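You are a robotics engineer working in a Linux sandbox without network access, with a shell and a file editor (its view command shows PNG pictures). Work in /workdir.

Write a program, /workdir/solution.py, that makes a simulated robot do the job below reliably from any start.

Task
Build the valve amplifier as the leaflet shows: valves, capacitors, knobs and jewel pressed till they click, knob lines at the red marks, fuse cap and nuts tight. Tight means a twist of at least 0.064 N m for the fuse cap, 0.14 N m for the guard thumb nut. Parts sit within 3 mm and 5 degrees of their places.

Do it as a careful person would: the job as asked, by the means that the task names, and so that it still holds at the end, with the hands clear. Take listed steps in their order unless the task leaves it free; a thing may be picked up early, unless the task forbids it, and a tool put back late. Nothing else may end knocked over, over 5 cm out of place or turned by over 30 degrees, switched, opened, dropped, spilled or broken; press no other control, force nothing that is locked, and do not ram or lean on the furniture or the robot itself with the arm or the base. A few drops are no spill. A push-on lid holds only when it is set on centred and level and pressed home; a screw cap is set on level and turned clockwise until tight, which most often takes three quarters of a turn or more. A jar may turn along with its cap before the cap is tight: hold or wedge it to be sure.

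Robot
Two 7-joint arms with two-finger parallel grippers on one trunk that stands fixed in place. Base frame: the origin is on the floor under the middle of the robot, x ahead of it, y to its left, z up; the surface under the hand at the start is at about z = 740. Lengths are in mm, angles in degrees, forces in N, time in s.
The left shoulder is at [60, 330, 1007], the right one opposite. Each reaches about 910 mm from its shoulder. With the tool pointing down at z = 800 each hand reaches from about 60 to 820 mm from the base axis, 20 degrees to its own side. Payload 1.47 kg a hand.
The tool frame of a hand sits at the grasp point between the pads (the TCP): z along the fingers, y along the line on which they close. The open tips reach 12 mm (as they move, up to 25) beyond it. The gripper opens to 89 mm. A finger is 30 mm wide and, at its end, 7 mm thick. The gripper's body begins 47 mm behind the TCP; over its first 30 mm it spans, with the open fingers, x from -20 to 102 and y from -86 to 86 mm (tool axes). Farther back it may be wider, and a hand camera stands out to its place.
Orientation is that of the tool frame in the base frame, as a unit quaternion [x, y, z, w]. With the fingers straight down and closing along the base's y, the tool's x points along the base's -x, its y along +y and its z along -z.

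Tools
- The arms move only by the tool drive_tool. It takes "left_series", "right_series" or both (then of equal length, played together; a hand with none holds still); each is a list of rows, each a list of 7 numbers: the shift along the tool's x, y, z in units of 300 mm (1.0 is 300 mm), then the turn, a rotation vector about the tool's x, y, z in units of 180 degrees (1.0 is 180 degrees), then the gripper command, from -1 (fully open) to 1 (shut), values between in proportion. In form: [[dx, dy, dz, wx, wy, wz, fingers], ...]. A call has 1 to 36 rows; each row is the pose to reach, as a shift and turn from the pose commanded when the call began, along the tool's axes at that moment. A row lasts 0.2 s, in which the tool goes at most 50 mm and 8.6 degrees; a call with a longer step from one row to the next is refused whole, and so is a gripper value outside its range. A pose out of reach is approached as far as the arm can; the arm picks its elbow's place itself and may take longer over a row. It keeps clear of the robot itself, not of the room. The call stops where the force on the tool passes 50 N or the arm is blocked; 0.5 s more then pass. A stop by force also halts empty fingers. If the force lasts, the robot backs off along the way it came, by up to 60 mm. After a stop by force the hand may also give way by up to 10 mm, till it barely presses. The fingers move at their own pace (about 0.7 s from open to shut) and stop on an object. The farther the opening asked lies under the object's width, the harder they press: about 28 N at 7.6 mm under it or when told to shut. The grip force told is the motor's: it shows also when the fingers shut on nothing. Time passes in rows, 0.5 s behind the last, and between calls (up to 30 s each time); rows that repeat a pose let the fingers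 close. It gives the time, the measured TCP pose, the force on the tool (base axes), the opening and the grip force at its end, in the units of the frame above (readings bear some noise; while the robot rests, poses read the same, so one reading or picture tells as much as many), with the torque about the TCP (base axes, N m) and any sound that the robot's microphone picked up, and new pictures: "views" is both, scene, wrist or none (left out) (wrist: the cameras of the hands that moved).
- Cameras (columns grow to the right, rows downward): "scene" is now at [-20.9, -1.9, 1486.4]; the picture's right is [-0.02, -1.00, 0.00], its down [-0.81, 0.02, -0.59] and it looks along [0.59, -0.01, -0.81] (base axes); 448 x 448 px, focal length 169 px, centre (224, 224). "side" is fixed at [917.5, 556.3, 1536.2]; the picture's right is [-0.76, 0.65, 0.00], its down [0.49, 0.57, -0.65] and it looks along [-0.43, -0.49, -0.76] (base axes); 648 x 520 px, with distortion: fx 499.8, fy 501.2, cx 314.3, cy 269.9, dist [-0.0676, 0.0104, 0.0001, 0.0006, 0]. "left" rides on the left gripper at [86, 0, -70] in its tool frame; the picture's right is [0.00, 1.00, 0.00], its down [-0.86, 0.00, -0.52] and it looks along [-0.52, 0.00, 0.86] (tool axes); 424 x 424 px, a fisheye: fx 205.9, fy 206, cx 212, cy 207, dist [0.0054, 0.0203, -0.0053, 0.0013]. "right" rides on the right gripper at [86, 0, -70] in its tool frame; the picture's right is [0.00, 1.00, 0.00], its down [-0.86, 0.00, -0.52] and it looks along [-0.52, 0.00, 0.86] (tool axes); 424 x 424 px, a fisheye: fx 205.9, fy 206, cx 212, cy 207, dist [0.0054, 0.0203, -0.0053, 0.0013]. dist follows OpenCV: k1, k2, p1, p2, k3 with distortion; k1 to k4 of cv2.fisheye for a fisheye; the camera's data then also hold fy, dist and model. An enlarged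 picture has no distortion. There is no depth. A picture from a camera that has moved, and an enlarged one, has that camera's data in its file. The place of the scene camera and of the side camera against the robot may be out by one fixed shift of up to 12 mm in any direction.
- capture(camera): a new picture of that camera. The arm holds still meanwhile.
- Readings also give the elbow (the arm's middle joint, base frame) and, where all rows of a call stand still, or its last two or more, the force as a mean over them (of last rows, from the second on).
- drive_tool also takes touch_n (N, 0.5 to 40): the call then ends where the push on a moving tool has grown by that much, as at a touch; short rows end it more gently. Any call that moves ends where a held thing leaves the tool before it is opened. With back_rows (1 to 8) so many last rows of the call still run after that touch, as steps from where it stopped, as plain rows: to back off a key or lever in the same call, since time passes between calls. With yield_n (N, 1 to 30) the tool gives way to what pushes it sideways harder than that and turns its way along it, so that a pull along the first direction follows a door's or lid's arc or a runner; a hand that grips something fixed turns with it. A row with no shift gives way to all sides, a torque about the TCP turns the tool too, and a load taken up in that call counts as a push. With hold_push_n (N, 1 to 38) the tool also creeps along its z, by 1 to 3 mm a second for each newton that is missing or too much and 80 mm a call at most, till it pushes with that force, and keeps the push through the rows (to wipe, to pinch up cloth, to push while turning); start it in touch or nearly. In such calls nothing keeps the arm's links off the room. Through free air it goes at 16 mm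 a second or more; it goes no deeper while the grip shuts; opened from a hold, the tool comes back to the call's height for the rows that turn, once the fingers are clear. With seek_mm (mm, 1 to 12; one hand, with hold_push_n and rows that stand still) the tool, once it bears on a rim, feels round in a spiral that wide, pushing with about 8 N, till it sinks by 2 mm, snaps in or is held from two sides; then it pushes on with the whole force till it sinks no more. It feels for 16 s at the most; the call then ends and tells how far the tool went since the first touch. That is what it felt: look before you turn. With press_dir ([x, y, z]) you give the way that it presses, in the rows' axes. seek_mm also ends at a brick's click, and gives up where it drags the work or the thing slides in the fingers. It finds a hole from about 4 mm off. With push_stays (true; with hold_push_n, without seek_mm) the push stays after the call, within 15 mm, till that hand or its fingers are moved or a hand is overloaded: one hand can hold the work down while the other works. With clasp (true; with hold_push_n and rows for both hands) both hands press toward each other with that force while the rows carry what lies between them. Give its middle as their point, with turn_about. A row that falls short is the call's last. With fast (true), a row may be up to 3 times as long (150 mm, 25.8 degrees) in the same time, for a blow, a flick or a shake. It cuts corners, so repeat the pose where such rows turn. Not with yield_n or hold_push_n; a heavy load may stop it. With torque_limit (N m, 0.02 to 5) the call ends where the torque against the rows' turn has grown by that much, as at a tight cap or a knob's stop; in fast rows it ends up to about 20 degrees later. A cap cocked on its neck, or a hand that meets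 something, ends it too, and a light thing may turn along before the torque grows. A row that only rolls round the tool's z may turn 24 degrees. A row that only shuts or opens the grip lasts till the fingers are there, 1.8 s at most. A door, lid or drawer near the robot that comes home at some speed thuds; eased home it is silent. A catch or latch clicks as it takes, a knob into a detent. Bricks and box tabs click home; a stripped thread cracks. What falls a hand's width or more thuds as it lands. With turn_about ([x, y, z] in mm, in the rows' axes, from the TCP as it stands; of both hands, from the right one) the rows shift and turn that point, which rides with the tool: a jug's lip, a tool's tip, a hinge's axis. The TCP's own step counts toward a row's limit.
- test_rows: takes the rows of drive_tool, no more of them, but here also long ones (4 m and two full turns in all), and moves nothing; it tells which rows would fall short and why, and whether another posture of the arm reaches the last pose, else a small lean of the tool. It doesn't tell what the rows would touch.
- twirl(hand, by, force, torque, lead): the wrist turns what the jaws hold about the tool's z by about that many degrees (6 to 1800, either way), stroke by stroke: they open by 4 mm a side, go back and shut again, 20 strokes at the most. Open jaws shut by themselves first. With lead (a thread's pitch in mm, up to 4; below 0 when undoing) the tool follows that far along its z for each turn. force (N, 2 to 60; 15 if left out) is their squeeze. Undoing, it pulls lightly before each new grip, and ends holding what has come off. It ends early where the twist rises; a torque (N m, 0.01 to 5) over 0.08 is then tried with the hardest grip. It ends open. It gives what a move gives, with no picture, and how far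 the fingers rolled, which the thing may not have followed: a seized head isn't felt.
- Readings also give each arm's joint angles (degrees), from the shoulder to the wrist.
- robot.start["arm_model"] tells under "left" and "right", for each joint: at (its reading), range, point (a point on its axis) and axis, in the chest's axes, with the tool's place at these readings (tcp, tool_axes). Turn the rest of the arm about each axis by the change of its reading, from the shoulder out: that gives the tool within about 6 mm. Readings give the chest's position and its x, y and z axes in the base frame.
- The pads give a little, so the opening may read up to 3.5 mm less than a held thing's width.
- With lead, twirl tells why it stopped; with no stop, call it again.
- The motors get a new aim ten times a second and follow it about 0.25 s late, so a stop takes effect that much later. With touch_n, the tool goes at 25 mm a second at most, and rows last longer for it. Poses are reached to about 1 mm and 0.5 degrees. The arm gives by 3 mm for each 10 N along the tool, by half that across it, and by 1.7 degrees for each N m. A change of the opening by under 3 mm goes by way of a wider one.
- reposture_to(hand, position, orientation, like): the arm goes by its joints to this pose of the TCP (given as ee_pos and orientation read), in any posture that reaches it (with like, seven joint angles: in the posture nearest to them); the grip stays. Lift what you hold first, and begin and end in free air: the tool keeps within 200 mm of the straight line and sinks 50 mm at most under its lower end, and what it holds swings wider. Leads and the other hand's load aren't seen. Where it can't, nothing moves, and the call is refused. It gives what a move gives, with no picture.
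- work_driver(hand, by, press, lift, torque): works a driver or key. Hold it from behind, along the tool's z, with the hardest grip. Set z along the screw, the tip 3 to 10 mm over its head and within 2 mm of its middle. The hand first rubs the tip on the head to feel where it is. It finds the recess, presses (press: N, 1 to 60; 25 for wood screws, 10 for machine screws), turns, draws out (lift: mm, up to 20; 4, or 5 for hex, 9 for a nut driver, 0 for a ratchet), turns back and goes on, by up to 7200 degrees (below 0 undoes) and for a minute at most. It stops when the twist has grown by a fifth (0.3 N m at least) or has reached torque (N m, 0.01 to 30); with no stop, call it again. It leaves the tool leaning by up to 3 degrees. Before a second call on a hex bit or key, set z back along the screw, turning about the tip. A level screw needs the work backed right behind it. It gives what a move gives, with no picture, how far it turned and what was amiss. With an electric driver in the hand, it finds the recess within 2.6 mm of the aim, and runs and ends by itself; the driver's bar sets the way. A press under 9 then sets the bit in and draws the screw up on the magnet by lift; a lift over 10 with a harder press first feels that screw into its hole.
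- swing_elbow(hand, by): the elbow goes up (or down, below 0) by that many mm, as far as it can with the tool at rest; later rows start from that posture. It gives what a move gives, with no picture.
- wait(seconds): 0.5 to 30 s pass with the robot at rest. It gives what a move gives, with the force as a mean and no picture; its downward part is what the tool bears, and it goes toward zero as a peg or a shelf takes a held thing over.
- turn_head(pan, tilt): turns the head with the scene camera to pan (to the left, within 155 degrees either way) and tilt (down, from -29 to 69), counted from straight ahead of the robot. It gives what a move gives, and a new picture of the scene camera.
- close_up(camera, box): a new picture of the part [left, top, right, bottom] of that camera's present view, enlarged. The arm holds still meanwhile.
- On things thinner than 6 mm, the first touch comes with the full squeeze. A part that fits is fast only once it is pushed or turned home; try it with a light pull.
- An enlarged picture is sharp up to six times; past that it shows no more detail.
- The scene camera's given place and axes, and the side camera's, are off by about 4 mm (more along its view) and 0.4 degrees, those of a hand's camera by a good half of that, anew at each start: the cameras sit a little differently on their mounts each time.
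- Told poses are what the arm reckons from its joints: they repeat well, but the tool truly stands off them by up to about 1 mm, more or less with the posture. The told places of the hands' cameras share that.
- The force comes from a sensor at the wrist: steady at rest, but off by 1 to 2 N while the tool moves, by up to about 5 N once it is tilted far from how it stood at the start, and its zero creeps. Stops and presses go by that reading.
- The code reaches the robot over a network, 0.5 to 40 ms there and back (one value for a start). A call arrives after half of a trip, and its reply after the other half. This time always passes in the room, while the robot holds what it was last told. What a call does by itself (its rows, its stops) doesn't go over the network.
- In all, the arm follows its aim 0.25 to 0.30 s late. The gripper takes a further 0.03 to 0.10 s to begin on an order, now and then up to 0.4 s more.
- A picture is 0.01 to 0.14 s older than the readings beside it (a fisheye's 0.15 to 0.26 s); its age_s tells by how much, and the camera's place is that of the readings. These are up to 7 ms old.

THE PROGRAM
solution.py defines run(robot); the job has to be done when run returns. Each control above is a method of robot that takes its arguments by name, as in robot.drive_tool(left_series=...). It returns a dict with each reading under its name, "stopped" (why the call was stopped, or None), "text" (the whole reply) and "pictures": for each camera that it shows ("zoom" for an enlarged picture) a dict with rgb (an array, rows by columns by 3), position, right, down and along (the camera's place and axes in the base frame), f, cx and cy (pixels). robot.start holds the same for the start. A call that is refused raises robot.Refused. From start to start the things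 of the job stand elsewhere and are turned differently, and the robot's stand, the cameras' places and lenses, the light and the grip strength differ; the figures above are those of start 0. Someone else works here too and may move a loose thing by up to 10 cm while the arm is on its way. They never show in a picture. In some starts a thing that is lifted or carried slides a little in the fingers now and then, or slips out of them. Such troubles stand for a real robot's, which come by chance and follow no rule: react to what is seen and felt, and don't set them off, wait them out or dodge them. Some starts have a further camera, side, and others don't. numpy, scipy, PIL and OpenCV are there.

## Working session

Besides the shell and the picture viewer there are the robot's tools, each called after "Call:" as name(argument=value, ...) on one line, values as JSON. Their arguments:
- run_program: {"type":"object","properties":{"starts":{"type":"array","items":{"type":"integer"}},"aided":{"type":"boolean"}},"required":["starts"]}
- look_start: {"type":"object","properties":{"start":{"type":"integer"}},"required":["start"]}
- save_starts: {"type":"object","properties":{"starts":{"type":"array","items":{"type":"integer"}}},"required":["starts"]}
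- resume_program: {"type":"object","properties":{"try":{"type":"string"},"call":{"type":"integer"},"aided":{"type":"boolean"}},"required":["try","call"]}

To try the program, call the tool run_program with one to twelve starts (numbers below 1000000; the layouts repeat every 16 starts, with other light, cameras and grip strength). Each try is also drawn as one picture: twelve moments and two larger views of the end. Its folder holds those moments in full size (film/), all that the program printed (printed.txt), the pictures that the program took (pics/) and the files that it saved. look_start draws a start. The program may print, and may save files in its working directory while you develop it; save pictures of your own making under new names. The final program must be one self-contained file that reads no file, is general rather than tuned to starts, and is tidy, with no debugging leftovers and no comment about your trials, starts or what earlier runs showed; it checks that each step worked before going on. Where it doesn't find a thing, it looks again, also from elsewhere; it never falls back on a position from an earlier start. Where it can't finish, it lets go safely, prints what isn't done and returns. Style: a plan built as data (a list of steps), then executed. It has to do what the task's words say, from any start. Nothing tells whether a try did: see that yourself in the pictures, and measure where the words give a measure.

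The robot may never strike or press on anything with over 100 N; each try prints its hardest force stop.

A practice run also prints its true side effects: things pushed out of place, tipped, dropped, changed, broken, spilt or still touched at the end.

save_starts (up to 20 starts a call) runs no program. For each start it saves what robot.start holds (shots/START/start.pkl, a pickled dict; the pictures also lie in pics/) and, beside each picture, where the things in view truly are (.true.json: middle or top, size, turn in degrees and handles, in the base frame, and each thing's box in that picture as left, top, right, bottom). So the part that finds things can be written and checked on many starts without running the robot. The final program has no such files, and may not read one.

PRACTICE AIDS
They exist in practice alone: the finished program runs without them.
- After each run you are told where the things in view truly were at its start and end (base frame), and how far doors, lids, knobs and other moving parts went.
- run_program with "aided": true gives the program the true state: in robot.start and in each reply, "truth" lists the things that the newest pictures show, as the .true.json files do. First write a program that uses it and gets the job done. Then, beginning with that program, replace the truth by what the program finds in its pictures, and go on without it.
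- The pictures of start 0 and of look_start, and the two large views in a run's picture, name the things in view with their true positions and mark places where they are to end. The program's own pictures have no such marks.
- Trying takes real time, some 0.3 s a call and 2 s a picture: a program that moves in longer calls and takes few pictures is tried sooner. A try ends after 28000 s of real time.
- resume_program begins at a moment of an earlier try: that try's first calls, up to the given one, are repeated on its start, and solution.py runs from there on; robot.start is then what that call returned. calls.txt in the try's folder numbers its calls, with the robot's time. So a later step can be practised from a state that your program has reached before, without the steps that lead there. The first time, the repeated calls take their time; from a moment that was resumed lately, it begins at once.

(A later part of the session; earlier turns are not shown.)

```bash
cd /workdir && cat src/h_grasp.py
```

```text
# ---------------------------------------------------------------- choosing grasps

PLAY = 10.0
HOVER = 12.0


@dataclass
class Transfer:
    """A way to move a part: the hand, the part's pose in the tool frame, the width gripped, and where it goes."""
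    hand: Hand
    grip: np.ndarray
    width: float
    goal: np.ndarray
    to_seat: bool
    cost: float


def pinching(point, yaw, lean, width, bite, offset=0.0):
    """The tool pose that has this point between the pads, bite from their tips and offset toward their lower side."""
    return downward(point, yaw, lean) @ shift(offset * np.sign(lean), 0, bite - tip_reach(width))


def ways_to_take(part):
    """Tool poses that take a part, with the width between the pads. A lying part is taken across or by its ends."""
    kind, (length, width, height) = part.kind, part.kind.shape.size
    if not part.upright:
        if part.lying:
            half, holds = width / 2, [(0.42, 0, width), (0.55, 0, width), (0.7, 0, width), (0.5, 90, height)]
        else:
            half, holds = height / 2, [(0.5, yaw, width) for yaw in range(0, 180, 15)]
        raised = part.middle[2] - half > TABLE + TRAY_FLOOR / 2
        dip = np.clip(part.middle[2] - TABLE - TRAY_NESTS, 3.5, 9) if raised else 9
        dip = min(dip, max(half - 2.2, 1.4))
        for (share, yaw, across), side, lean in product(holds, (0, 180), range(-60, 61, 10)):
            sine, cosine = abs(np.sin(np.radians(lean))), np.cos(np.radians(lean))
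            offset = 16 - min(8, dip)
            yield pinching(apply(part.pose, share * height * UP), bearing(part.pose[:3, 2]) + yaw + side, lean, across,
                           (dip - (16 - offset) * sine) / cosine, offset), across
        return
    tips = kind.tips if part.pose[2, 3] > TABLE + TRAY_RIM else max(kind.tips, 1.7)
    bite = min(12, (height - tips) / 2)
    for yaw, lean in product(range(0, 360, 15 if kind.round else 90), range(-20, 71, 10) if kind.round else [0]):
        across = length if yaw % 180 else width
        sine, cosine = abs(np.sin(np.radians(lean))), np.cos(np.radians(lean))
        offset = 8 * (height < 25)
        level = max(tips + bite, min(tips, 4) + bite * cosine + (16 - offset) * sine)
        if across + PLAY < OPEN and (level < height - 2 or not lean):
            yield pinching(apply(part.pose, level * UP), yaw_of(part.pose) + yaw, lean, across, bite, offset), across


def clearance(tool, width, points):
    """The gap between these points and the gripper, on its way in along its axis."""
    boxes = np.array(gripper_boxes(width))
    low, high = boxes[:, 0::2] - (0, 0, 300), boxes[:, 1::2]
    local = apply(inverse(tool), points)
    local = local[(abs(local[:, :2] - (25, 0)) < 105).all(1) & (local[:, 2] < 45), None]
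    return np.maximum(low - local, local - high).max(2).min(initial=20.0)


def in_the_way(tool, target, points):
    """How far these points reach into the camera's sight of a target."""
    sight = apply(tool, CAMERA_MOUNT[:3, 3]) - target
    rays = points[points[:, 2] > target[2] + 5] - target
    along = np.clip(rays @ unit(sight), 0, np.linalg.norm(sight))
    return 16 - np.linalg.norm(rays - along[:, None] * unit(sight), axis=1).min(initial=16.0)


def strain(hand, tool, width, points, lift=30.0):
    """How awkward this tool pose is; without bound if the arm cannot take it or would hit something."""
    reach, roll = min(hand.spare_reach(tool), hand.spare_reach(shift(z=lift) @ tool)), abs(hand.roll(tool))
    lowest = apply(tool, gripper_corners(width))[:, 2].min()
    lean = 180 - tilt_of(tool)
    sideways = lean * (1 - heading(bearing(tool[:3, 3] - hand.shoulder)) @ heading(bearing(tool[:3, 2])))
    if reach < 4 or roll > 155 or lowest < TABLE + 1.5 or sideways > 55:
        return np.inf
    gap = clearance(tool, width + PLAY, points[points[:, 2] > lowest - 1])
    return 30 / gap + 20 / reach + 2 * (roll / 150) ** 4 + lean / 10 + sideways / 10 if gap > 1 else np.inf


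def free_spots(room, hand, part, count=6):
    """Places on the bare table where this hand can comfortably set a part down and take it again."""
    reach = span(GRID, hand.shoulder)
    merit = np.minimum(room, 90) - abs(reach - 480) / 5 - abs(GRID[..., 1] - hand.sign * 150) / 15
    merit[(room < min(25 + part.kind.shape.size[0] / 2, 0.7 * room.max())) | (reach < 330) | (reach > 660)] = -np.inf
    spots = []
    while len(spots) < count and np.isfinite(merit.max()):
        spots.append(GRID[np.unravel_index(merit.argmax(), merit.shape)])
        merit[span(GRID, spots[-1]) < 70] = -np.inf
    return spots


def takes_of(bench, hands, part, *without):
    """The clear ways to take a part, easiest first: cost, hand, the part's pose in the tool frame, and width."""
    points, missed = bench.obstacles(part, *without), bench.missed(part)
    near = points[span(points, part.middle) < 280]
    takes = [(cost + angle_between(hand.pose, tool) / 200 + in_the_way(tool @ shift(z=-40), part.middle, near) / 3
              + sum(15 for old in missed if angle_between(old, tool) < 25), hand, inverse(tool) @ part.pose, width)
             for hand in hands for tool, width in ways_to_take(part)
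             if (cost := strain(hand, tool, width, near)) < np.inf]
    return sorted(takes, key=lambda take: take[0])


def best_transfer(takes, goals, points, steepest, lift=None, fall=0.0):
    """The easiest pair of a take and one of its goals.

    Seats are entered from this lift. Elsewhere the part may fall this far where the fingers touch the table first.
    """
    found, known = None, {}
    for cost, hand, grip, width in takes:
        if 180 - tilt_of(grip) > steepest or found and cost > found.cost:
            continue
        for extra, goal in goals(hand, grip):
            tool = goal @ inverse(grip)
            key = hand, *np.round(tool[:3, :3], 1).flat, *np.round(tool[:3, 3] / 5)
            if key not in known:
                near = points[span(points, goal[:3, 3]) < 280]
                drop = np.clip(TABLE + 2 - apply(tool, gripper_corners(width))[:, 2].min(), 0, fall)
                known[key] = strain(hand, shift(z=drop) @ tool, width, near, lift or 30) + drop
                if lift and known[key] < np.inf:
                    known[key] += in_the_way(shift(z=lift) @ tool, goal[:3, 3] + lift * UP, near) / 2
            if cost + extra + known[key] < (found.cost if found else np.inf):
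                found = Transfer(hand, grip, width, goal, bool(lift), cost + extra + known[key])
    return found


def plan_rest(bench, part, takes):
    """The best way to stand a part on a free spot, or else to lay it there."""
    room, points, surface = bench.free(), bench.obstacles(part), part.kind.shape.surface()
    radius, fall = part.kind.shape.size[0] / 2, 0 if part.kind.tall else 12
    spots = {hand: free_spots(room, hand, part) for hand in {take[1] for take in takes}}

    def places(hand, attitude, swings, care):
        return [(rank / 3 + care * abs(swing), goal) for rank, spot in enumerate(spots[hand]) for swing in swings
                for goal in [standing(*spot, bearing(hand.shoulder - spot) + swing) @ attitude]
                if room[cell_of(apply(goal, surface))].min() > 6]

    def on_foot(hand, _):
        return upright[hand]

    def on_side(hand, grip):
        for quarter in (0,) if part.lying else (-90, 90):
            laid = Part(part.kind, part.pose @ inverse(grip) @ turn(y=quarter) @ grip)
            attitude = inverse(standing(*laid.middle - radius * UP, bearing(laid.pose[:3, 2]))) @ laid.pose
            yield from places(hand, attitude, range(-90, 91, 30) if part.lying else range(0, 360, 45), 0.1 * part.lying)

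    upright = {hand: places(hand, np.eye(4), range(0, 360, 30), 0) for hand in spots}
    found = best_transfer(takes, on_foot, points, 62, fall=fall)
    return found if found or part.upright else best_transfer(takes, on_side, points, 180, fall=fall)


def plan_transfer(bench, hands, part, step=None):
    """The best way to bring a part to a step's seat; failing that, to a free spot."""
    takes, found = takes_of(bench, hands, part), None
    if step:
        seats, steepest = [(0, bench.seat(step, facing)) for facing in step.facings], 1 if step.twist else 21
        found = best_transfer(takes, lambda *_: seats, bench.obstacles(part), steepest, step.entry + HOVER)
    return found or plan_rest(bench, part, takes)


def blocker_of(bench, hands, part):
    """A loose neighbour that keeps the fingers from a part and can itself be set aside."""
    for other in sorted(bench.parts, key=lambda other: span(other.middle, part.middle))[1:5]:
        if not other.seated and takes_of(bench, hands, part, other) and plan_transfer(bench, hands, other):
            return other
    return None


def shortfall(hands, errands, way=0.0):
    """How far the worst of these places, shifted this way, is beyond the easy reach of the hand on its part's side."""
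    return max([14 - min(hands, key=lambda hand: span(hand.shoulder, part.middle)).spare_reach(downward(place + way, 0))
                for part, place in errands] + [0.0])


def plan_way(bench, pose, size, drawback):
    """The shortest clear way to slide a box over the table that leaves little of this drawback."""
    room, outline = bench.free(cleared=within(pose, size, 3)), apply(pose, box_points((*size[:2], 0), 10))

    def cost(way):
        gap = room[cell_of(outline + np.linspace(0.25, 1, 4)[:, None, None] * way)].min()
        return np.linalg.norm(way) / 10 + drawback(way) + (300 / (gap + 3) if way.any() else 25)

    ways = map(np.array, product(range(0, -261, -10), range(-90, 91, 10), [0]))
    return min((way for way in ways if not 0 < np.linalg.norm(way) < 25), key=cost)


def chassis_way(bench, hands, tolerated):
    """How to slide the chassis so that the hands reach its seats, and the parts that lie close beside it."""
    loose = [(part, step) for step in PLAN for part in bench.loose(step.kind)]
    errands = [(part, apply(bench.chassis, step.seat) + UP * (step.entry + HOVER + step.kind.tips + 25))
               for part, step in loose]
    hemmed = [part.middle for part in {part for part, _ in loose}
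              if 0 < beyond(bench.chassis, CHASSIS.size, part.middle) < 45
              and not any(take[0] < 20 for take in takes_of(bench, hands, part))]
    if shortfall(hands, errands) < tolerated and not hemmed:
        return np.zeros(3)
    return plan_way(bench, bench.chassis, CHASSIS.size, lambda way: 2 * shortfall(hands, errands, way) + sum(
        5 * max(45 - beyond(bench.chassis, CHASSIS.size, middle - way), 0) for middle in hemmed))


def tray_way(bench, hands):
    """How to slide the plate's tray so that a hand reaches the plate."""
    errands = [(plate, plate.middle + 20 * UP) for plate in bench.loose(PLATE)
               if within(bench.trays[0], TRAYS[0].size, 0, plate.middle)]
    if shortfall(hands, errands) < 6:
        return np.zeros(3)
    return plan_way(bench, bench.trays[0], TRAYS[0].size, lambda way: 10 * shortfall(hands, errands, way))


def plan_drag(hands, holds, points, middle, way):
    """The hand, tool pose and width that best draw a thing this way by one of its holds."""
    drags = []
    for hand, (tool, width) in product(hands, holds):
        cost = strain(hand, tool, width, points) + strain(hand, shift(*way) @ tool, width, apply(shift(*way), points))
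        lever = abs(np.cross(tool[:3, 3] - middle, unit(way))[2])
        drags.append((cost + lever / 20 - 2 * abs(tool[:3, 1] @ unit(way)), hand, tool, width))
    cost, hand, tool, width = min(drags, key=lambda drag: drag[0])
    if cost == np.inf:
        raise Trouble('there is no way to take hold and draw')
    return hand, tool, width


def plan_chassis_drag(bench, hands, way):
    """The chassis is held by its transformer."""
    size = (66, 52) if bench.loose(COVER) else COVER.shape.size[:2]
    holds = [(bench.chassis @ pinching((0, 60, 78), yaw, lean, width, 12), width)
             for yaw, width in zip((90, 0, 270, 180), size * 2) for lean in range(0, 41, 10)]
    points = bench.obstacles()
    gripped = within(bench.chassis @ shift(y=60), size, 2, points)
    return plan_drag(hands, holds, points[~gripped], bench.chassis[:3, 3], way)


def plan_tray_drag(bench, hands, way):
    """The plate's tray is held by its wall, with the finger tips on its floor."""
    tray, (length, width, _) = bench.trays[0], TRAYS[0].size
    holds = [(tray @ turn(z=side) @ pinching((along, half - 2, TRAY_FLOOR), yaw, 0, 4, 0), 4)
             for side, half in zip((0, 90, 180, 270), (width / 2, length / 2) * 2)
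             for along, yaw in product(range(-80, 81, 20), (0, 180))]
    points = bench.obstacles()
    low = within(tray, TRAYS[0].size, 2, points) & (points[:, 2] < TABLE + TRAY_RIM + 1)
    return plan_drag(hands, holds, points[~low], tray[:3, 3], way)
```

```bash
cd /workdir && cat src/i_work.py src/j_main.py
```

```text
# ---------------------------------------------------------------- the work

SURVEY = [(410, 500, 12), (410, 300, 12), (410, 100, 12), (595, 100, 12), (595, 300, 12), (595, 500, 12),
          (760, 500, 23), (760, 300, 23), (760, 100, 23)]
WIDE = (12, 9, 9, 6, 6, 4, 3, 2, 1.5, 1)
CLOSE = (6, 4, 3, 2, 1.5, 1)


class Builder:
    """Finds the things on the table and fits the parts."""

    def __init__(self, robot):
        readings = dict(robot.start)
        self.hands = [Hand(robot, readings, side) for side in ('right', 'left')]
        self.troubles = Trouble, robot.Refused
        self.bench = self.tray_home = None

    # ---- looking

    def park(self, hand):
        goal = downward((300, hand.sign * 560, 1080), hand.sign * 40)
        if span(hand.pose[:3, 3], goal[:3, 3]) > 30:
            hand.travel(goal)

    def use(self, hand):
        """Clears the other arm out of this one's way."""
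        for other in self.hands:
            if other is not hand:
                self.park(other)

    def survey(self):
        """Pictures of the whole table from above."""
        views = []
        for hand, (x, y, lean) in product(self.hands, SURVEY):
            self.use(hand)
            hand.opening = 0
            hand.travel(camera_at((x, hand.sign * y, 1140), 0, lean))
            middle = np.array([x + 400 * np.tan(np.radians(lean - 12)), hand.sign * y, TABLE])
            views += [hand.picture(middle + (0, side, 0), 150) for side in (-110, 110)]
        return views

    def view_from(self, hand, target, side, height=1030.0, slant=22.0):
        """Brings the camera to look down on a target, from behind it or that far round to the side."""
        yaw = bearing(target - hand.shoulder) + side
        eye = target + (height - target[2]) * (UP + np.tan(np.radians(slant)) * heading(yaw))
        self.use(hand)
        hand.travel(camera_at(eye, yaw, 0))

    def calibrate(self, chassis, views):
        """Looks at the chassis from several sides, which tells where it is and how the cameras sit on the hands."""
        views = list(views)
        for hand, side in product(self.hands[::-1], (-150, -75, 0, 75)):
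            hand.camera = CAMERA_MOUNT.copy()
            self.view_from(hand, apply(chassis, DECK * UP), side * hand.sign)
            views += [hand.picture(apply(chassis, (x, -5, DECK)), 85) for x in (-60, 60)]
        chassis = fit(CHASSIS, chassis, views, (9, 9, 0, 0, 0, 3), WIDE, hands=self.hands)
        log('calibrated', chassis[:3, 3], yaw_of(chassis), [support(CHASSIS, chassis, [v for v in views if v.hand is h]) for h in self.hands], [((inverse(CAMERA_MOUNT) @ h.camera)[:3, 3], turn_of(inverse(CAMERA_MOUNT) @ h.camera)) for h in self.hands])
        if support(CHASSIS, chassis, views) < 0.6:
            raise Trouble('the chassis is not found')
        return chassis

    def take_stock(self):
        """Finds out where everything is."""
        views = self.survey()
        if self.bench:
            self.locate_chassis(views)
        else:
            self.bench = Bench(self.calibrate(search_flat(CHASSIS, views, 0)[0], views))
        self.bench.update(views)

    def refit_chassis(self, views, spread, windows):
        """Corrects the chassis' pose by pictures. Tells whether they bear it out."""
        bench = self.bench
        for view, part in product(views, bench.parts):
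            if part is view.hand.load:
                view.hide(apply(view.tool @ view.hand.grip, part.kind.shape.surface()))
            elif part.seated:
                view.hide(part.points())
        pose = fit(CHASSIS, bench.chassis, views, (spread, spread, 0, 0, 0, spread / 5), windows)
        found = support(CHASSIS, pose, views) > 0.5
        log('chassis', (pose - bench.chassis)[:3, 3], round(wrap(yaw_of(pose) - yaw_of(bench.chassis)), 2), 'support', round(support(CHASSIS, pose, views), 2))
        if found:
            bench.move_chassis(pose)
        return found

    def locate_chassis(self, views):
        """Finds the chassis in these pictures, where it was or elsewhere."""
        before = self.bench.chassis
        for pose in [before, *search_flat(CHASSIS, views, 0)]:
            self.bench.move_chassis(pose)
            if self.refit_chassis([view.copy() for view in views], 9, WIDE):
                return
        self.bench.move_chassis(before)
        self.bench.stale = True
        raise Trouble('the chassis is not found')

    def find_chassis(self):
        """Looks for the chassis round the place where it was, with an empty hand."""
        views, middle = [], apply(self.bench.chassis, DECK * UP)
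        hand = min(self.hands, key=lambda hand: (bool(hand.load), span(hand.pose[:3, 3], middle)))
        for side in (-60, 60):
            self.view_from(hand, middle, side, height=1130, slant=5)
            views.append(hand.picture(middle, 210))
        self.locate_chassis(views)

    def sight_chassis(self, hand, seat):
        """Checks where the chassis is before the load goes to its seat; the plate is held aside to see past it."""
        views = []
        for aside in (-110, 110) if hand.load.kind is PLATE else (0,):
            hand.travel(seat @ shift(y=aside) @ inverse(hand.grip))
            views.append(hand.picture(seat[:3, 3], 130))
        if not self.refit_chassis(views, 4, CLOSE):
            self.find_chassis()
            self.use(hand)

    # ---- drawing things into reach

    def drag(self, hand, tool, width, way):
        """Takes hold of something that stands on the table and slides it. Tells how far it went."""
        log('drag', hand.side, tool[:3, 3], width, way)
        self.use(hand)
        hand.opening = min(width + 2 * PLAY, OPEN)
        hand.travel(tool)
        try:
            self.close_in(hand, tool, width, 45)
        except Trouble:
            self.bench.stale = True
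            raise
        start = hand.pose
        hand.nudge(way, step=6, rest=2)
        gone = (hand.pose - start)[:3, 3] * (1, 1, 0)
        self.let_go(hand, min(width + 2 * PLAY, OPEN), 45)
        return gone

    def draw_chassis(self):
        """Slides the chassis to where the hands can do their work."""
        bench = self.bench
        way = chassis_way(bench, self.hands, 25 if any(part.seated for part in bench.parts) else 10)
        if way.any():
            hand, tool, width = plan_chassis_drag(bench, self.hands, way)
            bench.move_chassis(shift(*self.drag(hand, tool, width, way)) @ bench.chassis)
            self.find_chassis()

    def slide_tray(self, way):
        self.drag(*plan_tray_drag(self.bench, self.hands, way), way)
        self.bench.stale = True

    def draw_tray(self):
        """Slides the plate's tray to where a hand reaches the plate. Tells whether there was need to."""
        way = tray_way(self.bench, self.hands)
        if way.any():
            if self.tray_home is None:
                self.tray_home = self.bench.trays[0][:3, 3]
            self.slide_tray(way)
        return way.any()

    def return_tray(self):
        """Slides the plate's tray toward where it stood. Tells whether it is back there."""
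        way = np.zeros(3) if self.tray_home is None else self.tray_home - self.bench.trays[0][:3, 3]
        if np.linalg.norm(way) < 20:
            return True
        self.slide_tray(way)
        return False

    # ---- taking parts and setting them down

    def close_in(self, hand, tool, width, depth):
        """Goes in along the fingers and shuts them on something of this width."""
        hand.go(tool @ shift(z=-depth))
        try:
            hand.go(tool, step=5, rest=1, touch_n=8)
            hand.set_opening(0)
            if not max(width - 4.5, width / 2) < hand.width < width + 2.5:
                raise Trouble(f'the fingers shut to {hand.width} mm instead of {width} mm')
        except Trouble:
            self.let_go(hand, width + PLAY, depth)
            raise

    def let_go(self, hand, opening, depth):
        hand.load = None
        hand.set_opening(opening)
        hand.move(hand.pose @ shift(z=-depth), step=15)

    def choose(self, step):
        """The part to move next, with the step if it is that step's part and not just in the way."""
        bench = self.bench
        parts = sorted(bench.loose(step.kind), key=lambda part: (len(bench.missed(part)), part.middle[0]))
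        for part in parts:
            if plan_transfer(bench, self.hands, part, step):
                return part, step
        for part in parts:
            if blocker := blocker_of(bench, self.hands, part):
                return blocker, None
        if not parts:
            bench.misses, bench.stale = [], True
            raise Trouble(f'no {step.kind.name} is found')
        self.give_up(parts[0], np.eye(4), 'is out of reach')

    def give_up(self, part, tool, reason):
        """Notes that this tool pose failed to take a part, and has the part looked for anew."""
        self.bench.misses.append((part, tool))
        self.bench.lose(part)
        raise Trouble(f'the {part.kind.name} {reason}')

    def approach(self, part, step):
        """Plans how to move a part, and brings the hand over it."""
        transfer = plan_transfer(self.bench, self.hands, part, step)
        if not transfer:
            self.give_up(part, np.eye(4), 'is out of reach')
        self.use(transfer.hand)
        transfer.hand.opening = transfer.width + PLAY
        transfer.hand.travel(part.pose @ inverse(transfer.grip))
        return transfer

    def inspect(self, part, hand):
        """Pictures of a loose part from as many sides as it takes to tell its pose. Also tells whether they do."""
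        kind, views, sides = part.kind, [], [hand.roll(hand.pose)]
        marked = kind.mark and part.upright
        for look in range(4):
            if look:
                sides.append(max((-135, -70, 0, 70, 135), key=lambda side: abs(wrap(np.subtract(sides, side))).min()))
                self.view_from(hand, part.middle, sides[-1])
            views.append(hand.picture(part.middle, max(kind.shape.size) / 2 + 20))
            before = part.pose  # dev
            seen = part.refit(views, CLOSE, 0.3) > 0.3
            log('confirm', kind.name, (part.pose - before)[:3, 3], 'support', round(support(kind.shape, part.pose, views), 2), part.pose[:3, 3])
            if look and not seen:
                self.give_up(part, np.eye(4), 'is not where it was seen')
            if seen and (look or part.upright and not marked) and (not marked or part.find_mark(views)):
                return views, True
        return views, False

    def pick(self, part, step):
        """Takes a part and lifts it a little. One whose mark does not show is taken to be set down in the open."""
        views, known = self.inspect(part, self.approach(part, step).hand)
        transfer = self.approach(part, step if known else None)
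        hand, shape, tool = transfer.hand, part.kind.shape, part.pose @ inverse(transfer.grip)
        log('transfer', part.kind.name, hand.side, transfer.to_seat, round(transfer.cost, 1), 'lean', round(180 - tilt_of(tool)), round(180 - tilt_of(transfer.grip)), transfer.goal[:3, 3])
        depth = max(-apply(inverse(tool), part.points())[:, 2].min() + tip_reach(transfer.width) + 12, 20)
        hand.go(tool @ shift(z=-depth), rest=2)
        views.append(hand.picture(part.middle, max(shape.size) / 2 + 15))
        before = part.pose  # dev
        part.refit(views, CLOSE, 0.3)
        if part.kind.mark and part.upright:
            part.find_mark(views)
        log('confirm last', part.kind.name, (part.pose - before)[:3, 3], round(wrap(yaw_of(part.pose) - yaw_of(before)), 1), 'support', round(support(shape, part.pose, views[-1:]), 2))
        if support(shape, part.pose, views[-1:]) < 0.2:
            self.give_up(part, tool, 'is not where it was seen')
        try:
            self.close_in(hand, part.pose @ inverse(transfer.grip), transfer.width, depth)
        except Trouble as trouble:
            self.give_up(part, tool, f'is not in the grip: {trouble}')
        hand.load, hand.grip = part, inverse(hand.pose) @ part.pose
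        hand.grip = shift(y=-apply(inverse(hand.pose), part.middle)[1]) @ hand.grip
        hand.go(shift(z=25) @ hand.pose, step=8)
        return transfer

    def put_down(self, hand, goal):
        """Lowers the load onto a free spot till it or the fingers touch, and lets go."""
        part = hand.load
        hand.travel(goal @ inverse(hand.grip))
        self.lower(hand, shift(z=25) @ goal, 3)
        hand.nudge(-34 * UP, step=1, touch_n=3)
        part.pose = shift(z=goal[2, 3] - hand.held[2, 3]) @ hand.held
        self.let_go(hand, hand.width + 2 * PLAY, 55)

    # ---- fitting parts

    def lower(self, hand, goal, step):
        """Lowers the load to this pose. Backs off if it touches sooner, as it does when it has slid in the fingers."""
        if hand.move(goal @ inverse(hand.grip), step, rest=2, touch_n=3) and not hand.clicked:
            hand.nudge(2 * step * UP + 2 * UP, rest=2)

    def follow_slide(self, hand, view):
        """Corrects the grip if the picture shows clearly that the load has slid in the fingers."""
        def shown(grip):
            return support(hand.load.kind.shape, view.tool @ grip, [view])

        best = max((shift(x, 0, z) @ hand.grip for x, z in product(range(-9, 10), range(-4, 13))), key=shown)
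        if shown(best) > max(shown(hand.grip) + 0.15, 0.45):
            log('slid', (best - hand.grip)[:3, 3], shown(best), shown(hand.grip))
            hand.grip = best

    def align(self, hand, goal):
        """Brings the load as exactly over this pose as the arm can."""
        hand.go(shift(z=(hand.held - goal)[2, 3]) @ goal @ inverse(hand.grip), rest=2)
        for _ in range(3):
            error = (goal - hand.held)[:3, 3] * (1, 1, 0)
            if abs(error).max() < 0.55:
                break
            hand.nudge(error * (abs(error) >= 0.55), rest=2)
        log('aligned', (hand.held - goal)[:3, 3], turn_of(hand.held @ inverse(goal)))

    def sink(self, hand, level, limit, rest_force):
        """Lowers the load's foot to this height, giving way sideways. Ends early at a click or at this push."""
        for count in range(60):
            force, way = hand.force - rest_force, hand.held[2, 3] - level
            log('   sink', round(hand.held[2, 3] - TABLE, 1), force)
            if way < 0.3 or force[2] > limit or hand.clicked:
                break
            aside = np.clip(0.3 * force * (abs(force) > 0.7), -0.8, 0.8) * (1, 1, 0)
            if abs(force[:2]).max() > 2 + 0.2 * force[2] and count % 3 < 2:
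                hand.nudge(aside, rest=1)
            elif way > 12 and np.linalg.norm(force) < 1.5:
                hand.nudge(aside - min(way - 6, 30) * UP, step=1.5, rest=1, touch_n=4)
            else:
                hand.nudge(aside - 1.5 * UP, rest=1)

    def enter(self, hand, mouth, limit, rest_force):
        """Lowers the load into its seat's mouth. If it bears on the rim, lifts it and tries a little to the side."""
        spots, wish = [np.array(spot) for spot in product(range(-2, 3), range(-2, 3), [0])], np.zeros(3)
        for _ in range(13):
            spots.sort(key=lambda spot: span(spot, wish) + 0.6 * np.linalg.norm(spot))
            self.align(hand, shift(*spots.pop(0)) @ mouth)
            self.sink(hand, mouth[2, 3] - 4, 2, rest_force)
            touch = hand.held[2, 3]
            self.sink(hand, mouth[2, 3] - 4, limit, rest_force)
            if hand.clicked or hand.held[2, 3] < max(mouth[2, 3] - 3.5, touch - 2):
                return
            wish = (hand.held - mouth)[:3, 3] + np.clip((hand.force - rest_force) / 1.5, -1, 1)
            log('feel', (hand.held - mouth)[:3, 3], hand.force - rest_force)
            hand.nudge((4 + 0.7 * limit) * UP, rest=1)
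        raise Trouble(f'the {hand.load.kind.name} does not go into its seat')

    def seat(self, transfer, step):
        """Brings the part over its seat, takes aim, and puts it home."""
        hand, part, bench = transfer.hand, transfer.hand.load, self.bench
        home, level = inverse(bench.chassis) @ transfer.goal, transfer.goal[2, 3]
        bite = part.kind.shape.size[2] - part.kind.tips

        def goal(lift):
            return shift(z=lift) @ bench.chassis @ home

        self.sight_chassis(hand, goal(step.entry))
        hand.travel(goal(step.entry + HOVER) @ inverse(hand.grip))
        hand.sounds.clear()
        self.lower(hand, goal(step.entry + HOVER), 3)
        rest_force = hand.force
        view = hand.picture(goal(step.entry)[:3, 3], 70)
        if step.kind is PLATE:
            self.follow_slide(hand, view)
        self.refit_chassis([view], 1, CLOSE[3:])
        log_load(self, hand)
        self.lower(hand, goal(step.entry + 2.5), 1)
        if not hand.clicked:
            self.enter(hand, goal(step.entry), min(step.push, 9), rest_force)
        self.sink(hand, level - 4, step.push, rest_force)
        if step.rock:
            hand.drive([turn(z=step.rock * way) for way in (0.5, 1, 1, 1, 0, -1, -1, -1, -1, 0, 1, 1, 1, 1, 0.5, 0, 0)])
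            self.sink(hand, level - 4, step.push + 4, rest_force)
        log('entered', (hand.held - goal(0))[:3, 3])
        if step.twist:
            self.screw(hand, step.twist, transfer.width, level)
        elif not hand.clicked if step.click else hand.held[2, 3] > level + 0.6 * bite:
            raise Trouble(f'the {step.kind.name} does not go home')
        log('seated', (hand.held - goal(0))[:3, 3], turn_of(hand.held @ inverse(goal(0))), hand.sounds)
        part.pose = goal(0)
        self.let_go(hand, transfer.width + PLAY, max(bite + 10, 25))
        if step.click and not hand.clicked:
            raise Trouble(f'the {step.kind.name} came off again')
        if step.kind is PLATE:
            self.check_place(hand, part)
        part.seated = True
        log_after(self, hand, part, step)

    def check_place(self, hand, part):
        """Looks whether a part lies where it was let go. The plate can tip in the fingers without being felt."""
        place = part.middle
        self.view_from(hand, place, 0, height=1130, slant=5)
        seen = part.refit([hand.picture(place, 150)], CLOSE, 0.25) > 0.25
        log('check', part.middle - place, part.refit([hand.picture(place, 150)], CLOSE, 0.25))
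        if not seen or span(part.middle, place) > 5:
            raise Trouble(f'the {part.kind.name} is not in its place')

    def screw(self, hand, twist, width, level):
        """Turns the load clockwise, stroke by stroke, down toward this height till it takes this twist."""
        name, points = hand.load.kind.name, self.bench.obstacles(hand.load)
        hold = shift(*(hand.held - hand.pose)[:2, 3], level - hand.held[2, 3]) @ hand.pose

        def room(way, most):
            fits = [strain(hand, hold @ turn(z=way * angle), width, points, 0) < 15 for angle in range(10, most, 10)]
            return 10 * (fits + [False]).index(False)

        def takes(torque, step, **options):
            """Takes a new grip and makes one stroke. Tells whether the twist rose to this torque."""
            hand.set_opening(width + PLAY)
            for lift in (2, 0):
                hand.move(hold @ turn(z=-back) @ shift(z=-lift), rest=1)
            hand.set_opening(0)
            stopped = hand.spin(min(back + ahead, 33 * step), step, rest=2, torque_limit=torque, **options)
            log('twist', round(torque, 3), round(turn_of(inverse(hold) @ hand.pose)[2] + back), hand.read('gripper_force'), stopped)
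            return 'torque' in (stopped or '')

        ahead, snug = room(1, 100), 0.5 * twist + 0.025
        back = room(-1, 180 - ahead)
        log('room', back, ahead)
        hand.spin(ahead, 6, rest=2, torque_limit=snug, hold_push_n=3)
        for _ in range(3600 // max(back + ahead, 60)):
            if takes(snug, 6, hold_push_n=3) and takes(twist + 0.02, 3):
                takes(1.25 * twist + 0.03, 3)
                return
        if hand.nudge(12 * UP, step=1, touch_n=6):
            self.let_go(hand, width + PLAY, 30)
            raise Defeat(f'the {name} is on its thread but does not get tight')
        raise Trouble(f'the {name} does not take its thread')

    def install(self, step):
        """Brings a step's part nearer to being fitted. Tells whether it is fitted now."""
        self.draw_chassis()
        if step.kind is PLATE and self.draw_tray():
            return False
        transfer = self.pick(*self.choose(step))
        if transfer.to_seat:
            self.seat(transfer, step)
        else:
            self.put_down(transfer.hand, transfer.goal)
        return transfer.to_seat

    # ---- getting over troubles

    def free_hand(self, hand, hurried):
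        """Gets a hand clear and sets its load down: on a free spot or where it came from, if hurried just there."""
        if hand.dropped:
            self.bench.lose(hand.load)
            hand.load = None
        if hand.load and hurried:
            self.bench.lose(hand.load)
            hand.load = None
            hand.nudge((TABLE - hand.pose[2, 3]) * UP, step=8, touch_n=4)
            self.let_go(hand, hand.width + 2 * PLAY, 55)
        elif hand.load:
            self.use(hand)
            rest = plan_rest(self.bench, hand.load, [(0, hand, hand.grip, hand.width)])
            self.put_down(hand, rest.goal if rest and hand.load.kind is not PLATE else hand.load.pose)
        hand.rise()

    def recover(self):
        for hand, hurried in product(self.hands, (False, False, True, True)):
            with suppress(*self.troubles):
                self.free_hand(hand, hurried)

    def persist(self, work, *arguments):
        """Repeats a piece of work till it tells that it is done, looking anew whenever things have moved."""
        for _ in range(14):
            try:
                log('STEP', [a.kind.name for a in arguments], self.hands[0].readings['clock'])
                if not self.bench or self.bench.stale:
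                    self.take_stock()
                if work(*arguments):
                    return
            except self.troubles as trouble:
                print(f'starting over: {trouble}')
                log('TROUBLE', trouble)
                self.recover()
        raise Defeat('it did not work after many tries')


def run(robot):
    builder = Builder(robot)
    assembly = [(f'fit a {step.kind.name}', builder.install, step) for step in PLAN]
    tidying = [('put the tray back', builder.return_tray)]
    for tasks in assembly, tidying:
        try:
            while tasks:
                builder.persist(*tasks[0][1:])
                tasks.pop(0)
        except Defeat as defeat:
            print(f'Giving up: {defeat}. Not done:', ', '.join(task[0] for task in tasks))
            builder.recover()
    for hand in builder.hands:
        with suppress(*builder.troubles):
            builder.park(hand)
    if not assembly:
        print('The amplifier is built.')
```

```bash
cd /workdir && cat dv.sh build.py lg.sh; for f in dev/debug.py dev/main.py dev/m_drop.py dev/m_flip.py dev/auto.py dev/t24.py dev/t2.py; do echo "#### $f"; cat $f; done
```

```text
#!/bin/bash
# dev build: ./dv.sh [state.pkl] [last]
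cd /workdir; (cat src/[a-i]_*.py dev/debug.py; echo "RESUME='$1'; LAST=${2:-99}"; cat ${3:-dev/main.py}) > solution.py; python3 -m py_compile solution.py
"""final build: strips the log lines"""
import glob,re,py_compile
L=[]
for f in sorted(glob.glob('/workdir/src/[a-j]_*.py')): L+=open(f).read().rstrip('\n').split('\n')+['','']
out=[l for l in L if not re.match(r'\s*log(_\w+)?\(',l) and not l.endswith('# dev')]
open('/workdir/solution.py','w').write('\n'.join(out).rstrip('\n')+'\n');py_compile.compile('/workdir/solution.py',doraise=True)
print(len(out),'lines; longest',max(map(len,out)))
#!/bin/bash
# compact view of a dev log
for d in "$@"; do echo "== $d"; grep -E '^(drag|TROUBLE|after|Trace|[A-Za-z]*Error|.*Trouble|STATE 99|transfer|room|feel)|crack|thud|pop' $d/log.txt | sed -E 's/^after \[[^]]*\] tilt [0-9.]* support/  after/; s/  +/ /g' | cut -c1-150; done
#### dev/debug.py
import time, pickle, os, traceback
np.set_printoptions(precision=2, suppress=True, linewidth=250, legacy='1.25')
_N=[0];SH=[];T0=time.time()
def log(*a):
    with open('log.txt','a') as f: f.write(' '.join(str(x) for x in a)+'\n')
def log_call(h,control,args,r):
    _N[0]+=1;rows=args.get(h.side+'_series')
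    o={k:v for k,v in args.items() if not k.endswith('series') and k not in('hand','position','orientation','like')}
    extra=[l for l in r['text'].splitlines() if l.startswith('heard')]
    log(f'   #{_N[0]} {r["clock"]} {h.side[0]} {control[:5]} {len(rows) if rows else ""} {o or ""} p{h.pose[:3,3]} F{h.force} M{h.read("moment")} w{h.width} q={h.read("joint angles")[[2,4,5,6]].round().astype(int)}',(r['stopped'] or '')[:95],*extra)
def log_picture(h,r,pose):
    _N[0]+=1
    s=dict(pic=r['pictures']['zoom'],pose=pose,side=h.side,width=h.width,tag=_N[0],camera=h.camera.copy(),truth=r.get('truth'),load=(KINDS.index(h.load.kind),h.grip.copy()) if h.load else None,
           chassis=B[0].bench.chassis.copy() if B[0].bench else None,parts=[(KINDS.index(p.kind),p.pose.copy(),p.seated) for p in B[0].bench.parts] if B[0].bench else [])
    os.makedirs('shots',exist_ok=True);pickle.dump(s,open(f'shots/{_N[0]:04d}.pkl','wb'));log(f'   #{_N[0]} picture')
def log_after(b,hand,part,step):
    hand.drive([np.eye(4)]);v=hand.picture(part.middle,max(part.kind.shape.size)/2+25)
    o=f'after support {support(part.kind.shape,part.pose,[v]):.2f}'
    for t in pickle.load(open(f'shots/{_N[0]:04d}.pkl','rb'))['truth'] or []:
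        if t['name'].endswith(part.kind.name) and span(t['centre'],part.middle)<15: o+=f' TRUTH {apply(inverse(b.bench.chassis),t["centre"])} foot {t["foot_top_z"][0]-TABLE} tilt {t["tilt"]} yaw {wrap(t["yaw"]-yaw_of(b.bench.chassis)):.0f}'
    log(o)
def save_state(b,k):
    pickle.dump(dict(k=k,n=_N[0],cams=[h.camera for h in b.hands],open=[h.opening for h in b.hands],bench={**b.bench.__dict__,'parts':[(KINDS.index(p.kind),p.pose,p.seated) for p in b.bench.parts],'misses':[]},tray=b.tray_home),open(f'state{k}.pkl','wb'))
    log('STATE',k,'call',_N[0],'wall',round(time.time()-T0))
def load_state(b,path):
    s=pickle.load(open(path,'rb'));_N[0]=s['n']
    for h,c,o in zip(b.hands,s['cams'],s['open']): h.camera,h.opening=c,o
    b.bench=Bench(None);b.bench.stale=False;b.bench.__dict__.update(s['bench']);b.bench.parts=[Part(KINDS[k],p,se) for k,p,se in s['bench']['parts']]
    b.tray_home=s['tray'] if s['tray'] is not None and s['tray'].any() else None;return s['k']
B=[None]
def log_load(b,hand):
    part=Part(hand.load.kind,hand.held)
    for t in pickle.load(open(f'shots/{_N[0]:04d}.pkl','rb'))['truth'] or []:
        if t['name'].endswith(part.kind.name) and np.linalg.norm(t['centre']-part.middle)<30: log('   INHAND err',(np.array(t['centre'])-part.middle)@hand.pose[:3,:3],'tilt',t['tilt'],round(tilt_of(part.pose),1),'yaw',round(wrap(t['yaw']+(90 if part.kind is KNOB else -90)-yaw_of(part.pose)),1) if part.kind.mark else '')
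#### dev/main.py
def run(robot):
    b=B[0]=Builder(robot);first=0
    try:
        if RESUME: first=load_state(b,RESUME)
        else:
            b.persist(lambda: True)
        for k,step in enumerate(PLAN):
            if k<first or k>=LAST: continue
            save_state(b,k);b.persist(b.install,step)
        save_state(b,98)
        if LAST>17: b.persist(b.return_tray)
        save_state(b,99)
    except Exception:
        log(traceback.format_exc());print(traceback.format_exc()[-300:])
    b.recover()
    for h in b.hands: b.park(h)
#### dev/m_drop.py
def auto_state(robot):
    import glob
    for f in sorted(glob.glob('/workdir/runs/*/state*.pkl'))[::-1]:
        n=pickle.load(open(f,'rb'))['n']
        for l in open(os.path.dirname(f)+'/calls.txt'):
            w=l.split()
            if w and w[0]==str(n) and abs(float(w[1])-robot.start['clock'])<0.06: log('state',f);return f
def run(robot):
    b=B[0]=Builder(robot);rng=np.random.default_rng(int(robot.start['clock']*10))
    try:
        k=load_state(b,auto_state(robot));bench=b.bench
        kinds=[CAPACITOR,SMALL_VALVE,LARGE_VALVE,KNOB,NUT,JEWEL] if k<3 else [SMALL_VALVE,LARGE_VALVE,FUSE_CAP,KNOB,SLEEVE,NUT] if k<7 else [FUSE,FUSE_CAP,JEWEL,KNOB,SLEEVE,NUT]
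        deck=set(rng.permutation(6)[:3])
        for n,kind in enumerate(kinds):
            part=bench.loose(kind)[0]
            try:
                t=b.pick(part,None);h=t.hand;h.rise()
                spot=apply(bench.chassis,(rng.uniform(-90,90),rng.uniform(-60,40),0)) if n in deck else t.goal[:3,3]
                way=heading(rng.uniform(0,360))*rng.uniform(15,30)
                start=downward((0,0,1000),bearing(spot-h.shoulder),0 if kind.tall and rng.random()<.5 else rng.uniform(25,45))
                start=shift(*(spot-(start@h.grip)[:3,3]-6.5*way)*(1,1,0))@start
                h.travel(shift(z=-100)@start);p0=h.pose;h.load=None;bench.parts.remove(part)
                rows=[]
                for i in range(1,8):
                    s=inverse(p0)@shift(*way*i)@p0
                    rows.append([*(s[:3,3]/300).tolist(),0,0,0,1.0 if i<3 else -0.2])
                h.opening=53;h.call('drive_tool',**{h.side+'_series':rows})
                log('DROP',kind.name,n in deck,spot)
            except Trouble as e:
                log('TROUBLE',e);b.recover()
        bench.stale=True;bench.upset=True
        save_state(b,k);log('SURVEY',_N[0]);b.survey()
    except Exception:
        log(traceback.format_exc());print(traceback.format_exc()[-300:])
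#### dev/m_flip.py
def auto_state(robot):
    import glob
    for f in sorted(glob.glob('/workdir/runs/*/state*.pkl'))[::-1]:
        n=pickle.load(open(f,'rb'))['n']
        for l in open(os.path.dirname(f)+'/calls.txt'):
            w=l.split()
            if w and w[0]==str(n) and abs(float(w[1])-robot.start['clock'])<0.06: log('state',f);return f
def looks(b,part,hand,name):
    for side in (0,-100,100):
        hand.opening=40;b.view_from(hand,part.middle,side);hand.picture(part.middle,33)
        log('LOOK',part.kind.name,name,_N[0]);pickle.dump((KINDS.index(part.kind),part.pose,name),open(f'shots/{_N[0]:04d}.part','wb'))
    T=[x for x in pickle.load(open(f'shots/{_N[0]:04d}.pkl','rb'))['truth'] if part.kind.name in x['name'] and span(x['centre'],part.middle)<60]
    log('RESULT',part.kind.name,name,[(np.array(x['centre'])-part.middle,x['tilt']) for x in T],round(tilt_of(part.pose)))
def run(robot):
    global plan_transfer
    b=B[0]=Builder(robot);real=plan_transfer
    def tricked(bench,hands,part,step=None):
        F=shift(z=part.kind.shape.size[2])@turn(y=180);true=part.pose;part.pose=true@F
        t=real(bench,hands,part);part.pose=true
        if t: t.grip=t.grip@inverse(F);t.goal=t.goal@inverse(F)
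        return t
    try:
        k=load_state(b,auto_state(robot));bench=b.bench;bench.upset=False
        for kind in [JEWEL,NUT,FUSE_CAP,KNOB]:
            part=bench.loose(kind)[0]
            try:
                for name in ('side','inverted','side2','upright'):
                    plan_transfer=tricked if name in('side','inverted') else real
                    t0=time.process_time();t=b.pick(part,None);b.put_down(t.hand,t.goal);log('cpu',time.process_time()-t0)
                    looks(b,part,t.hand,name)
            except Trouble as e:
                log('TROUBLE',e);b.recover()
    except Exception:
        log(traceback.format_exc());print(traceback.format_exc()[-300:])
#### dev/auto.py
def auto_state(robot):
    import glob
    for f in sorted(glob.glob('/workdir/runs/*/state*.pkl'))[::-1]:
        n=pickle.load(open(f,'rb'))['n']
        for l in open(os.path.dirname(f)+'/calls.txt'):
            w=l.split()
            if w and w[0]==str(n) and abs(float(w[1])-robot.start['clock'])<0.06: log('state',f);return f
#### dev/t24.py
exec(open('/workdir/dev/t23.py').read().split("\nif __name__")[0])
def state(d):
    s=pickle.load(open(sorted(glob.glob(d+'/state*.pkl'))[0],'rb'));b=Bench(None);b.__dict__.update(s['bench']);b.parts=[Part(KINDS[k],p,se) for k,p,se in s['bench']['parts']];return b
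if __name__=='__main__':
  for d in sys.argv[1:]:
    V=survey(d);b=state(d);t=time.time();LOG.clear();b.update(V);print(d,round(time.time()-t),'s')
    for l in LOG:
        if l.startswith('found') or l.startswith('cands') and '0.45' not in l.split()[2:4]: print('  ',l)
    pickle.dump([(KINDS.index(p.kind),p.pose,p.seated) for p in b.parts],open('v/parts_'+d[5:8]+'.pkl','wb'))
#### dev/t2.py
exec(open('dev/off.py').read())
for n in map(int,sys.argv[1:]):
    V,T,H=load(f'runs/01[12]_start{n}');t0=time.time();LOG.clear()
    B=Bench(fit(CHASSIS,search_flat(CHASSIS,V,0)[0],V,(9,9,0,0,0,3),(12,9,9,6,6,4,3,2,2),hands=list(H.values())));B.update(V);o=f'{n} {len(B.parts)}'
    for p,l in zip(B.parts,LOG):
        d=[span(p.middle,t['centre']) for t in T];t=T[np.argmin(d)];s=float(l.split(p.kind.name)[1].split()[0])
        ok=min(d)<9 and t['name'].endswith(p.kind.name) and (t['tilt']<20)==p.upright
        if not ok and not(p.kind in(JEWEL,KNOB) and s>.5) or s<0.4: o+=f' | {p.kind.name} {s} '+('ok' if ok else f'{p.middle.round()} {t["name"] if min(d)<15 else ""}')
        if ok and p.kind.mark and p.upright: o+=f' {wrap(yaw_of(p.pose)-t["yaw"]-(90 if p.kind is KNOB else -90)):.0f}'
        if ok and not p.upright: o+=f' L{bearing(p.pose[:3,2]):.0f}'
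    pickle.dump((B.chassis,B.trays,[(KINDS.index(p.kind),p.pose) for p in B.parts],None,B.clutter),open(f'v/bench{n}.pkl','wb'))
    print(o,f'{time.time()-t0:.0f}s',flush=True)
```

```bash
cd /workdir && ls dev runs | head -150; diff -r src v/src_028 | head -150; nproc; df -h . | tail -1
```

```text
dev:
auto.py
ba.py
ba_views.pkl
debug.py
e1.py
e10.py
e11.py
e2.py
e3.py
e4.py
e5.py
e6.py
e7.py
e8.py
e9.py
lib0.py
load.py
m_drop.py
m_flip.py
m_rock.py
m_twirl.py
main.py
meas.py
meas2.py
meas3.py
off.py
pics.py
show.py
t1.py
t10.py
t11.py
t12.py
t13.py
t14.py
t15.py
t16.py
t17.py
t18.py
t19.py
t2.py
t20.py
t21.py
t22.py
t23.py
t24.py
t3.py
t4.py
t5.py
t6.py
t7.py
t8.py
t9.py

runs:
002_start0
003_start0
004_start0
005_start0
006_start0
007_start0
008_start3
009_start17
009_start20
010_start27
011_start16
011_start17
011_start18
011_start19
011_start20
011_start21
011_start22
011_start23
012_start24
012_start25
012_start26
012_start27
012_start28
012_start29
012_start30
012_start31
013_start16
013_start28
014_start0
015_start0
016_start27
017_start27
018_start17
018_start20
018_start27
018_start28
019_start0
020_start32
020_start33
020_start34
020_start35
020_start36
020_start37
021_start38
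021_start39
021_start40
021_start41
021_start42
021_start43
021_start44
021_start45
022_start42
023_start42
024_start42
025_start42
026_start46
026_start47
026_start48
026_start49
026_start50
026_start51
027_start42
028_start52
028_start53
028_start54
028_start55
028_start56
028_start57
028_start58
028_start62
029_start42
030_start40
031_start43
032_start41
033_start40
diff -r src/e_things.py v/src_028/e_things.py
60,62c60,62
<     def tall(self):
<         """Whether it falls over easily."""
<         return self.shape.size[2] > 1.5 * self.shape.size[0]
---
>     def rolls(self):
>         """Whether it may be found on its side."""
>         return self.round and self.shape.size[2] > 1.5 * self.shape.size[0]
diff -r src/f_search.py v/src_028/f_search.py
106,107c106
<     level = floors.max() - TRAY_FLOOR / 2
<     cells = allowed & (standing_out(shape.tone, views, level + probe, radius + 3) > 0.2)
---
>     cells = allowed & (standing_out(shape.tone, views, probe + TRAY_FLOOR / 2, radius + 3) > 0.2)
diff -r src/g_bench.py v/src_028/g_bench.py
17,20d16
<     @property
<     def lying(self):
<         return 30 <= tilt_of(self.pose) < 150
< 
26,28c22,26
<         if self.lying:
<             return within(standing(*self.middle, bearing(self.pose[:3, 2])), (z, x), margin)
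<         return span(GRID, self.middle) < x / 2 + margin if self.kind.round else within(self.pose, (x, y), margin)
---
>         if self.upright and self.kind.round:
>             return span(GRID, self.middle) < x / 2 + margin
>         if self.upright:
>             return within(self.pose, (x, y), margin)
>         return within(standing(*self.middle, bearing(self.pose[:3, 2])), (z, x), margin)
36c34
<         shape, free = self.kind.shape, self.lying or not self.kind.round
---
>         shape, free = self.kind.shape, not (self.upright and self.kind.round)
38c36
<         if self.lying and self.kind.tall:
---
>         if not self.upright:
46c44
<         if len(views) > 1 and found < 0.6 and (self.kind is PLATE or self.lying):
---
>         if len(views) > 1 and found < 0.6 and (self.kind is PLATE or not self.upright):
76c74
<     stale tells that something is no longer where it was seen, and upset that something may have fallen.
---
>     stale tells that something is no longer where it was seen.
81c79
<         self.parts, self.misses, self.stale, self.upset = [], [], True, False
---
>         self.parts, self.misses, self.stale = [], [], True
90,92c88
<         bare, deck = bare_table(views), [view.copy() for view in views if self.upset]
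<         for view, part in product(deck, self.parts):
<             view.hide(part.points())
---
>         bare = bare_table(views)
94c90
<             self.find(kind, views, 0.25, deck=deck)
---
>             self.find(kind, views, 0.25)
101c97
<             self.find(kind, views, least, on_side=True, deck=deck)
---
>             self.find(kind, views, least, on_side=True)
120c116
<         self.stale = self.upset = True
---
>         self.stale = True
153c149
<         if on_side and (kind.tall or self.upset):
---
>         if kind.rolls and on_side:
158,166d153
<     def candidates_on_deck(self, kind, views):
<         """Poses in which the pictures may show a part of this kind that has fallen on the chassis."""
<         if not kind.round:
<             return [pose for pose in search_flat(kind.shape, views, DECK)
<                     if within(self.chassis, CHASSIS.size, 0, pose[:3, 3])]
<         allowed = within(self.chassis, CHASSIS.size) & ~self.taken(3)
<         return [pose for on_side in (False, True)
<                 for pose in search_round(kind.shape, views, DECK * allowed, allowed, 8, on_side)]
< 
173,174c160,161
<     def find(self, kind, views, least, margin=0, on_side=False, deck=()):
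<         """Adds the missing parts of a kind that have this support. deck holds the pictures to search the deck in."""
---
>     def find(self, kind, views, least, margin=0, on_side=False):
>         """Adds the missing parts of a kind that have this support."""
177,182c164,166
<         found = [(Part(kind, pose), views) for pose in self.candidates(kind, views, margin, on_side)]
<         found += [(Part(kind, pose), deck) for pose in self.candidates_on_deck(kind, deck)] if deck else []
<         scored = [(part.refit(seen, (6, 4, 3, 2)[kind.round:], least) - self.doubt(part), part, seen)
<                   for part, seen in found]
<         log('cands', kind.name, least, *[f'{s:.2f}{p.middle.round().astype(int)}{tilt_of(p.pose):.0f}' for s, p, _ in sorted(scored, key=lambda e: -e[0])[:4]])
<         for score, part, seen in sorted(scored, key=lambda entry: -entry[0]):
---
>         found = [Part(kind, pose) for pose in self.candidates(kind, views, margin, on_side)]
>         scores = [part.refit(views, (6, 4, 3, 2)[kind.round:], least) - self.doubt(part) for part in found]
>         for score, part in sorted(zip(scores, found), key=lambda entry: -entry[0]):
185c169
<                     part.find_mark([view for view in seen if view.shows(view.project(part.middle[None]))[0]])
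---
>                     part.find_mark([view for view in views if view.shows(view.project(part.middle[None]))[0]])
diff -r src/h_grasp.py v/src_028/h_grasp.py
27,33c27,30
<         if part.lying:
<             half, holds = width / 2, [(0.42, 0, width), (0.55, 0, width), (0.7, 0, width), (0.5, 90, height)]
<         else:
<             half, holds = height / 2, [(0.5, yaw, width) for yaw in range(0, 180, 15)]
<         raised = part.middle[2] - half > TABLE + TRAY_FLOOR / 2
<         dip = np.clip(part.middle[2] - TABLE - TRAY_NESTS, 3.5, 9) if raised else 9
<         dip = min(dip, max(half - 2.2, 1.4))
---
>         in_tray = part.middle[2] - width / 2 > TABLE + TRAY_FLOOR / 2
>         dip = np.clip(part.middle[2] - TABLE - TRAY_NESTS, 3.5, 9) if in_tray else 9
>         dip = min(dip, max(width / 2 - 2.2, 1.4))
>         holds = [(0.42, 0, width), (0.55, 0, width), (0.7, 0, width), (0.5, 90, height)]
103,107c100,101
< def best_transfer(takes, goals, points, steepest, lift=None, fall=0.0):
<     """The easiest pair of a take and one of its goals.
< 
<     Seats are entered from this lift. Elsewhere the part may fall this far where the fingers touch the table first.
<     """
---
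> def best_transfer(takes, goals, points, steepest, lift=None):
>     """The easiest pair of a take and one of its hand's goals. Goals that are seats are entered from this lift."""
112c106
<         for extra, goal in goals(hand, grip):
---
>         for extra, goal in goals[hand]:
117,118c111
<                 drop = np.clip(TABLE + 2 - apply(tool, gripper_corners(width))[:, 2].min(), 0, fall)
<                 known[key] = strain(hand, shift(z=drop) @ tool, width, near, lift or 30) + drop
---
>                 known[key] = strain(hand, tool, width, near, lift or 30)
128,129c121
<     room, points, surface = bench.free(), bench.obstacles(part), part.kind.shape.surface()
<     radius, fall = part.kind.shape.size[0] / 2, 0 if part.kind.tall else 12
---
>     room, points, shape = bench.free(), bench.obstacles(part), part.kind.shape
132,148c124,133
<     def places(hand, attitude, swings, care):
<         return [(rank / 3 + care * abs(swing), goal) for rank, spot in enumerate(spots[hand]) for swing in swings
<                 for goal in [standing(*spot, bearing(hand.shoulder - spot) + swing) @ attitude]
<                 if room[cell_of(apply(goal, surface))].min() > 6]
< 
<     def on_foot(hand, _):
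<         return upright[hand]
< 
2
/dev/vda        252G  6.8G   75G   9% /
```

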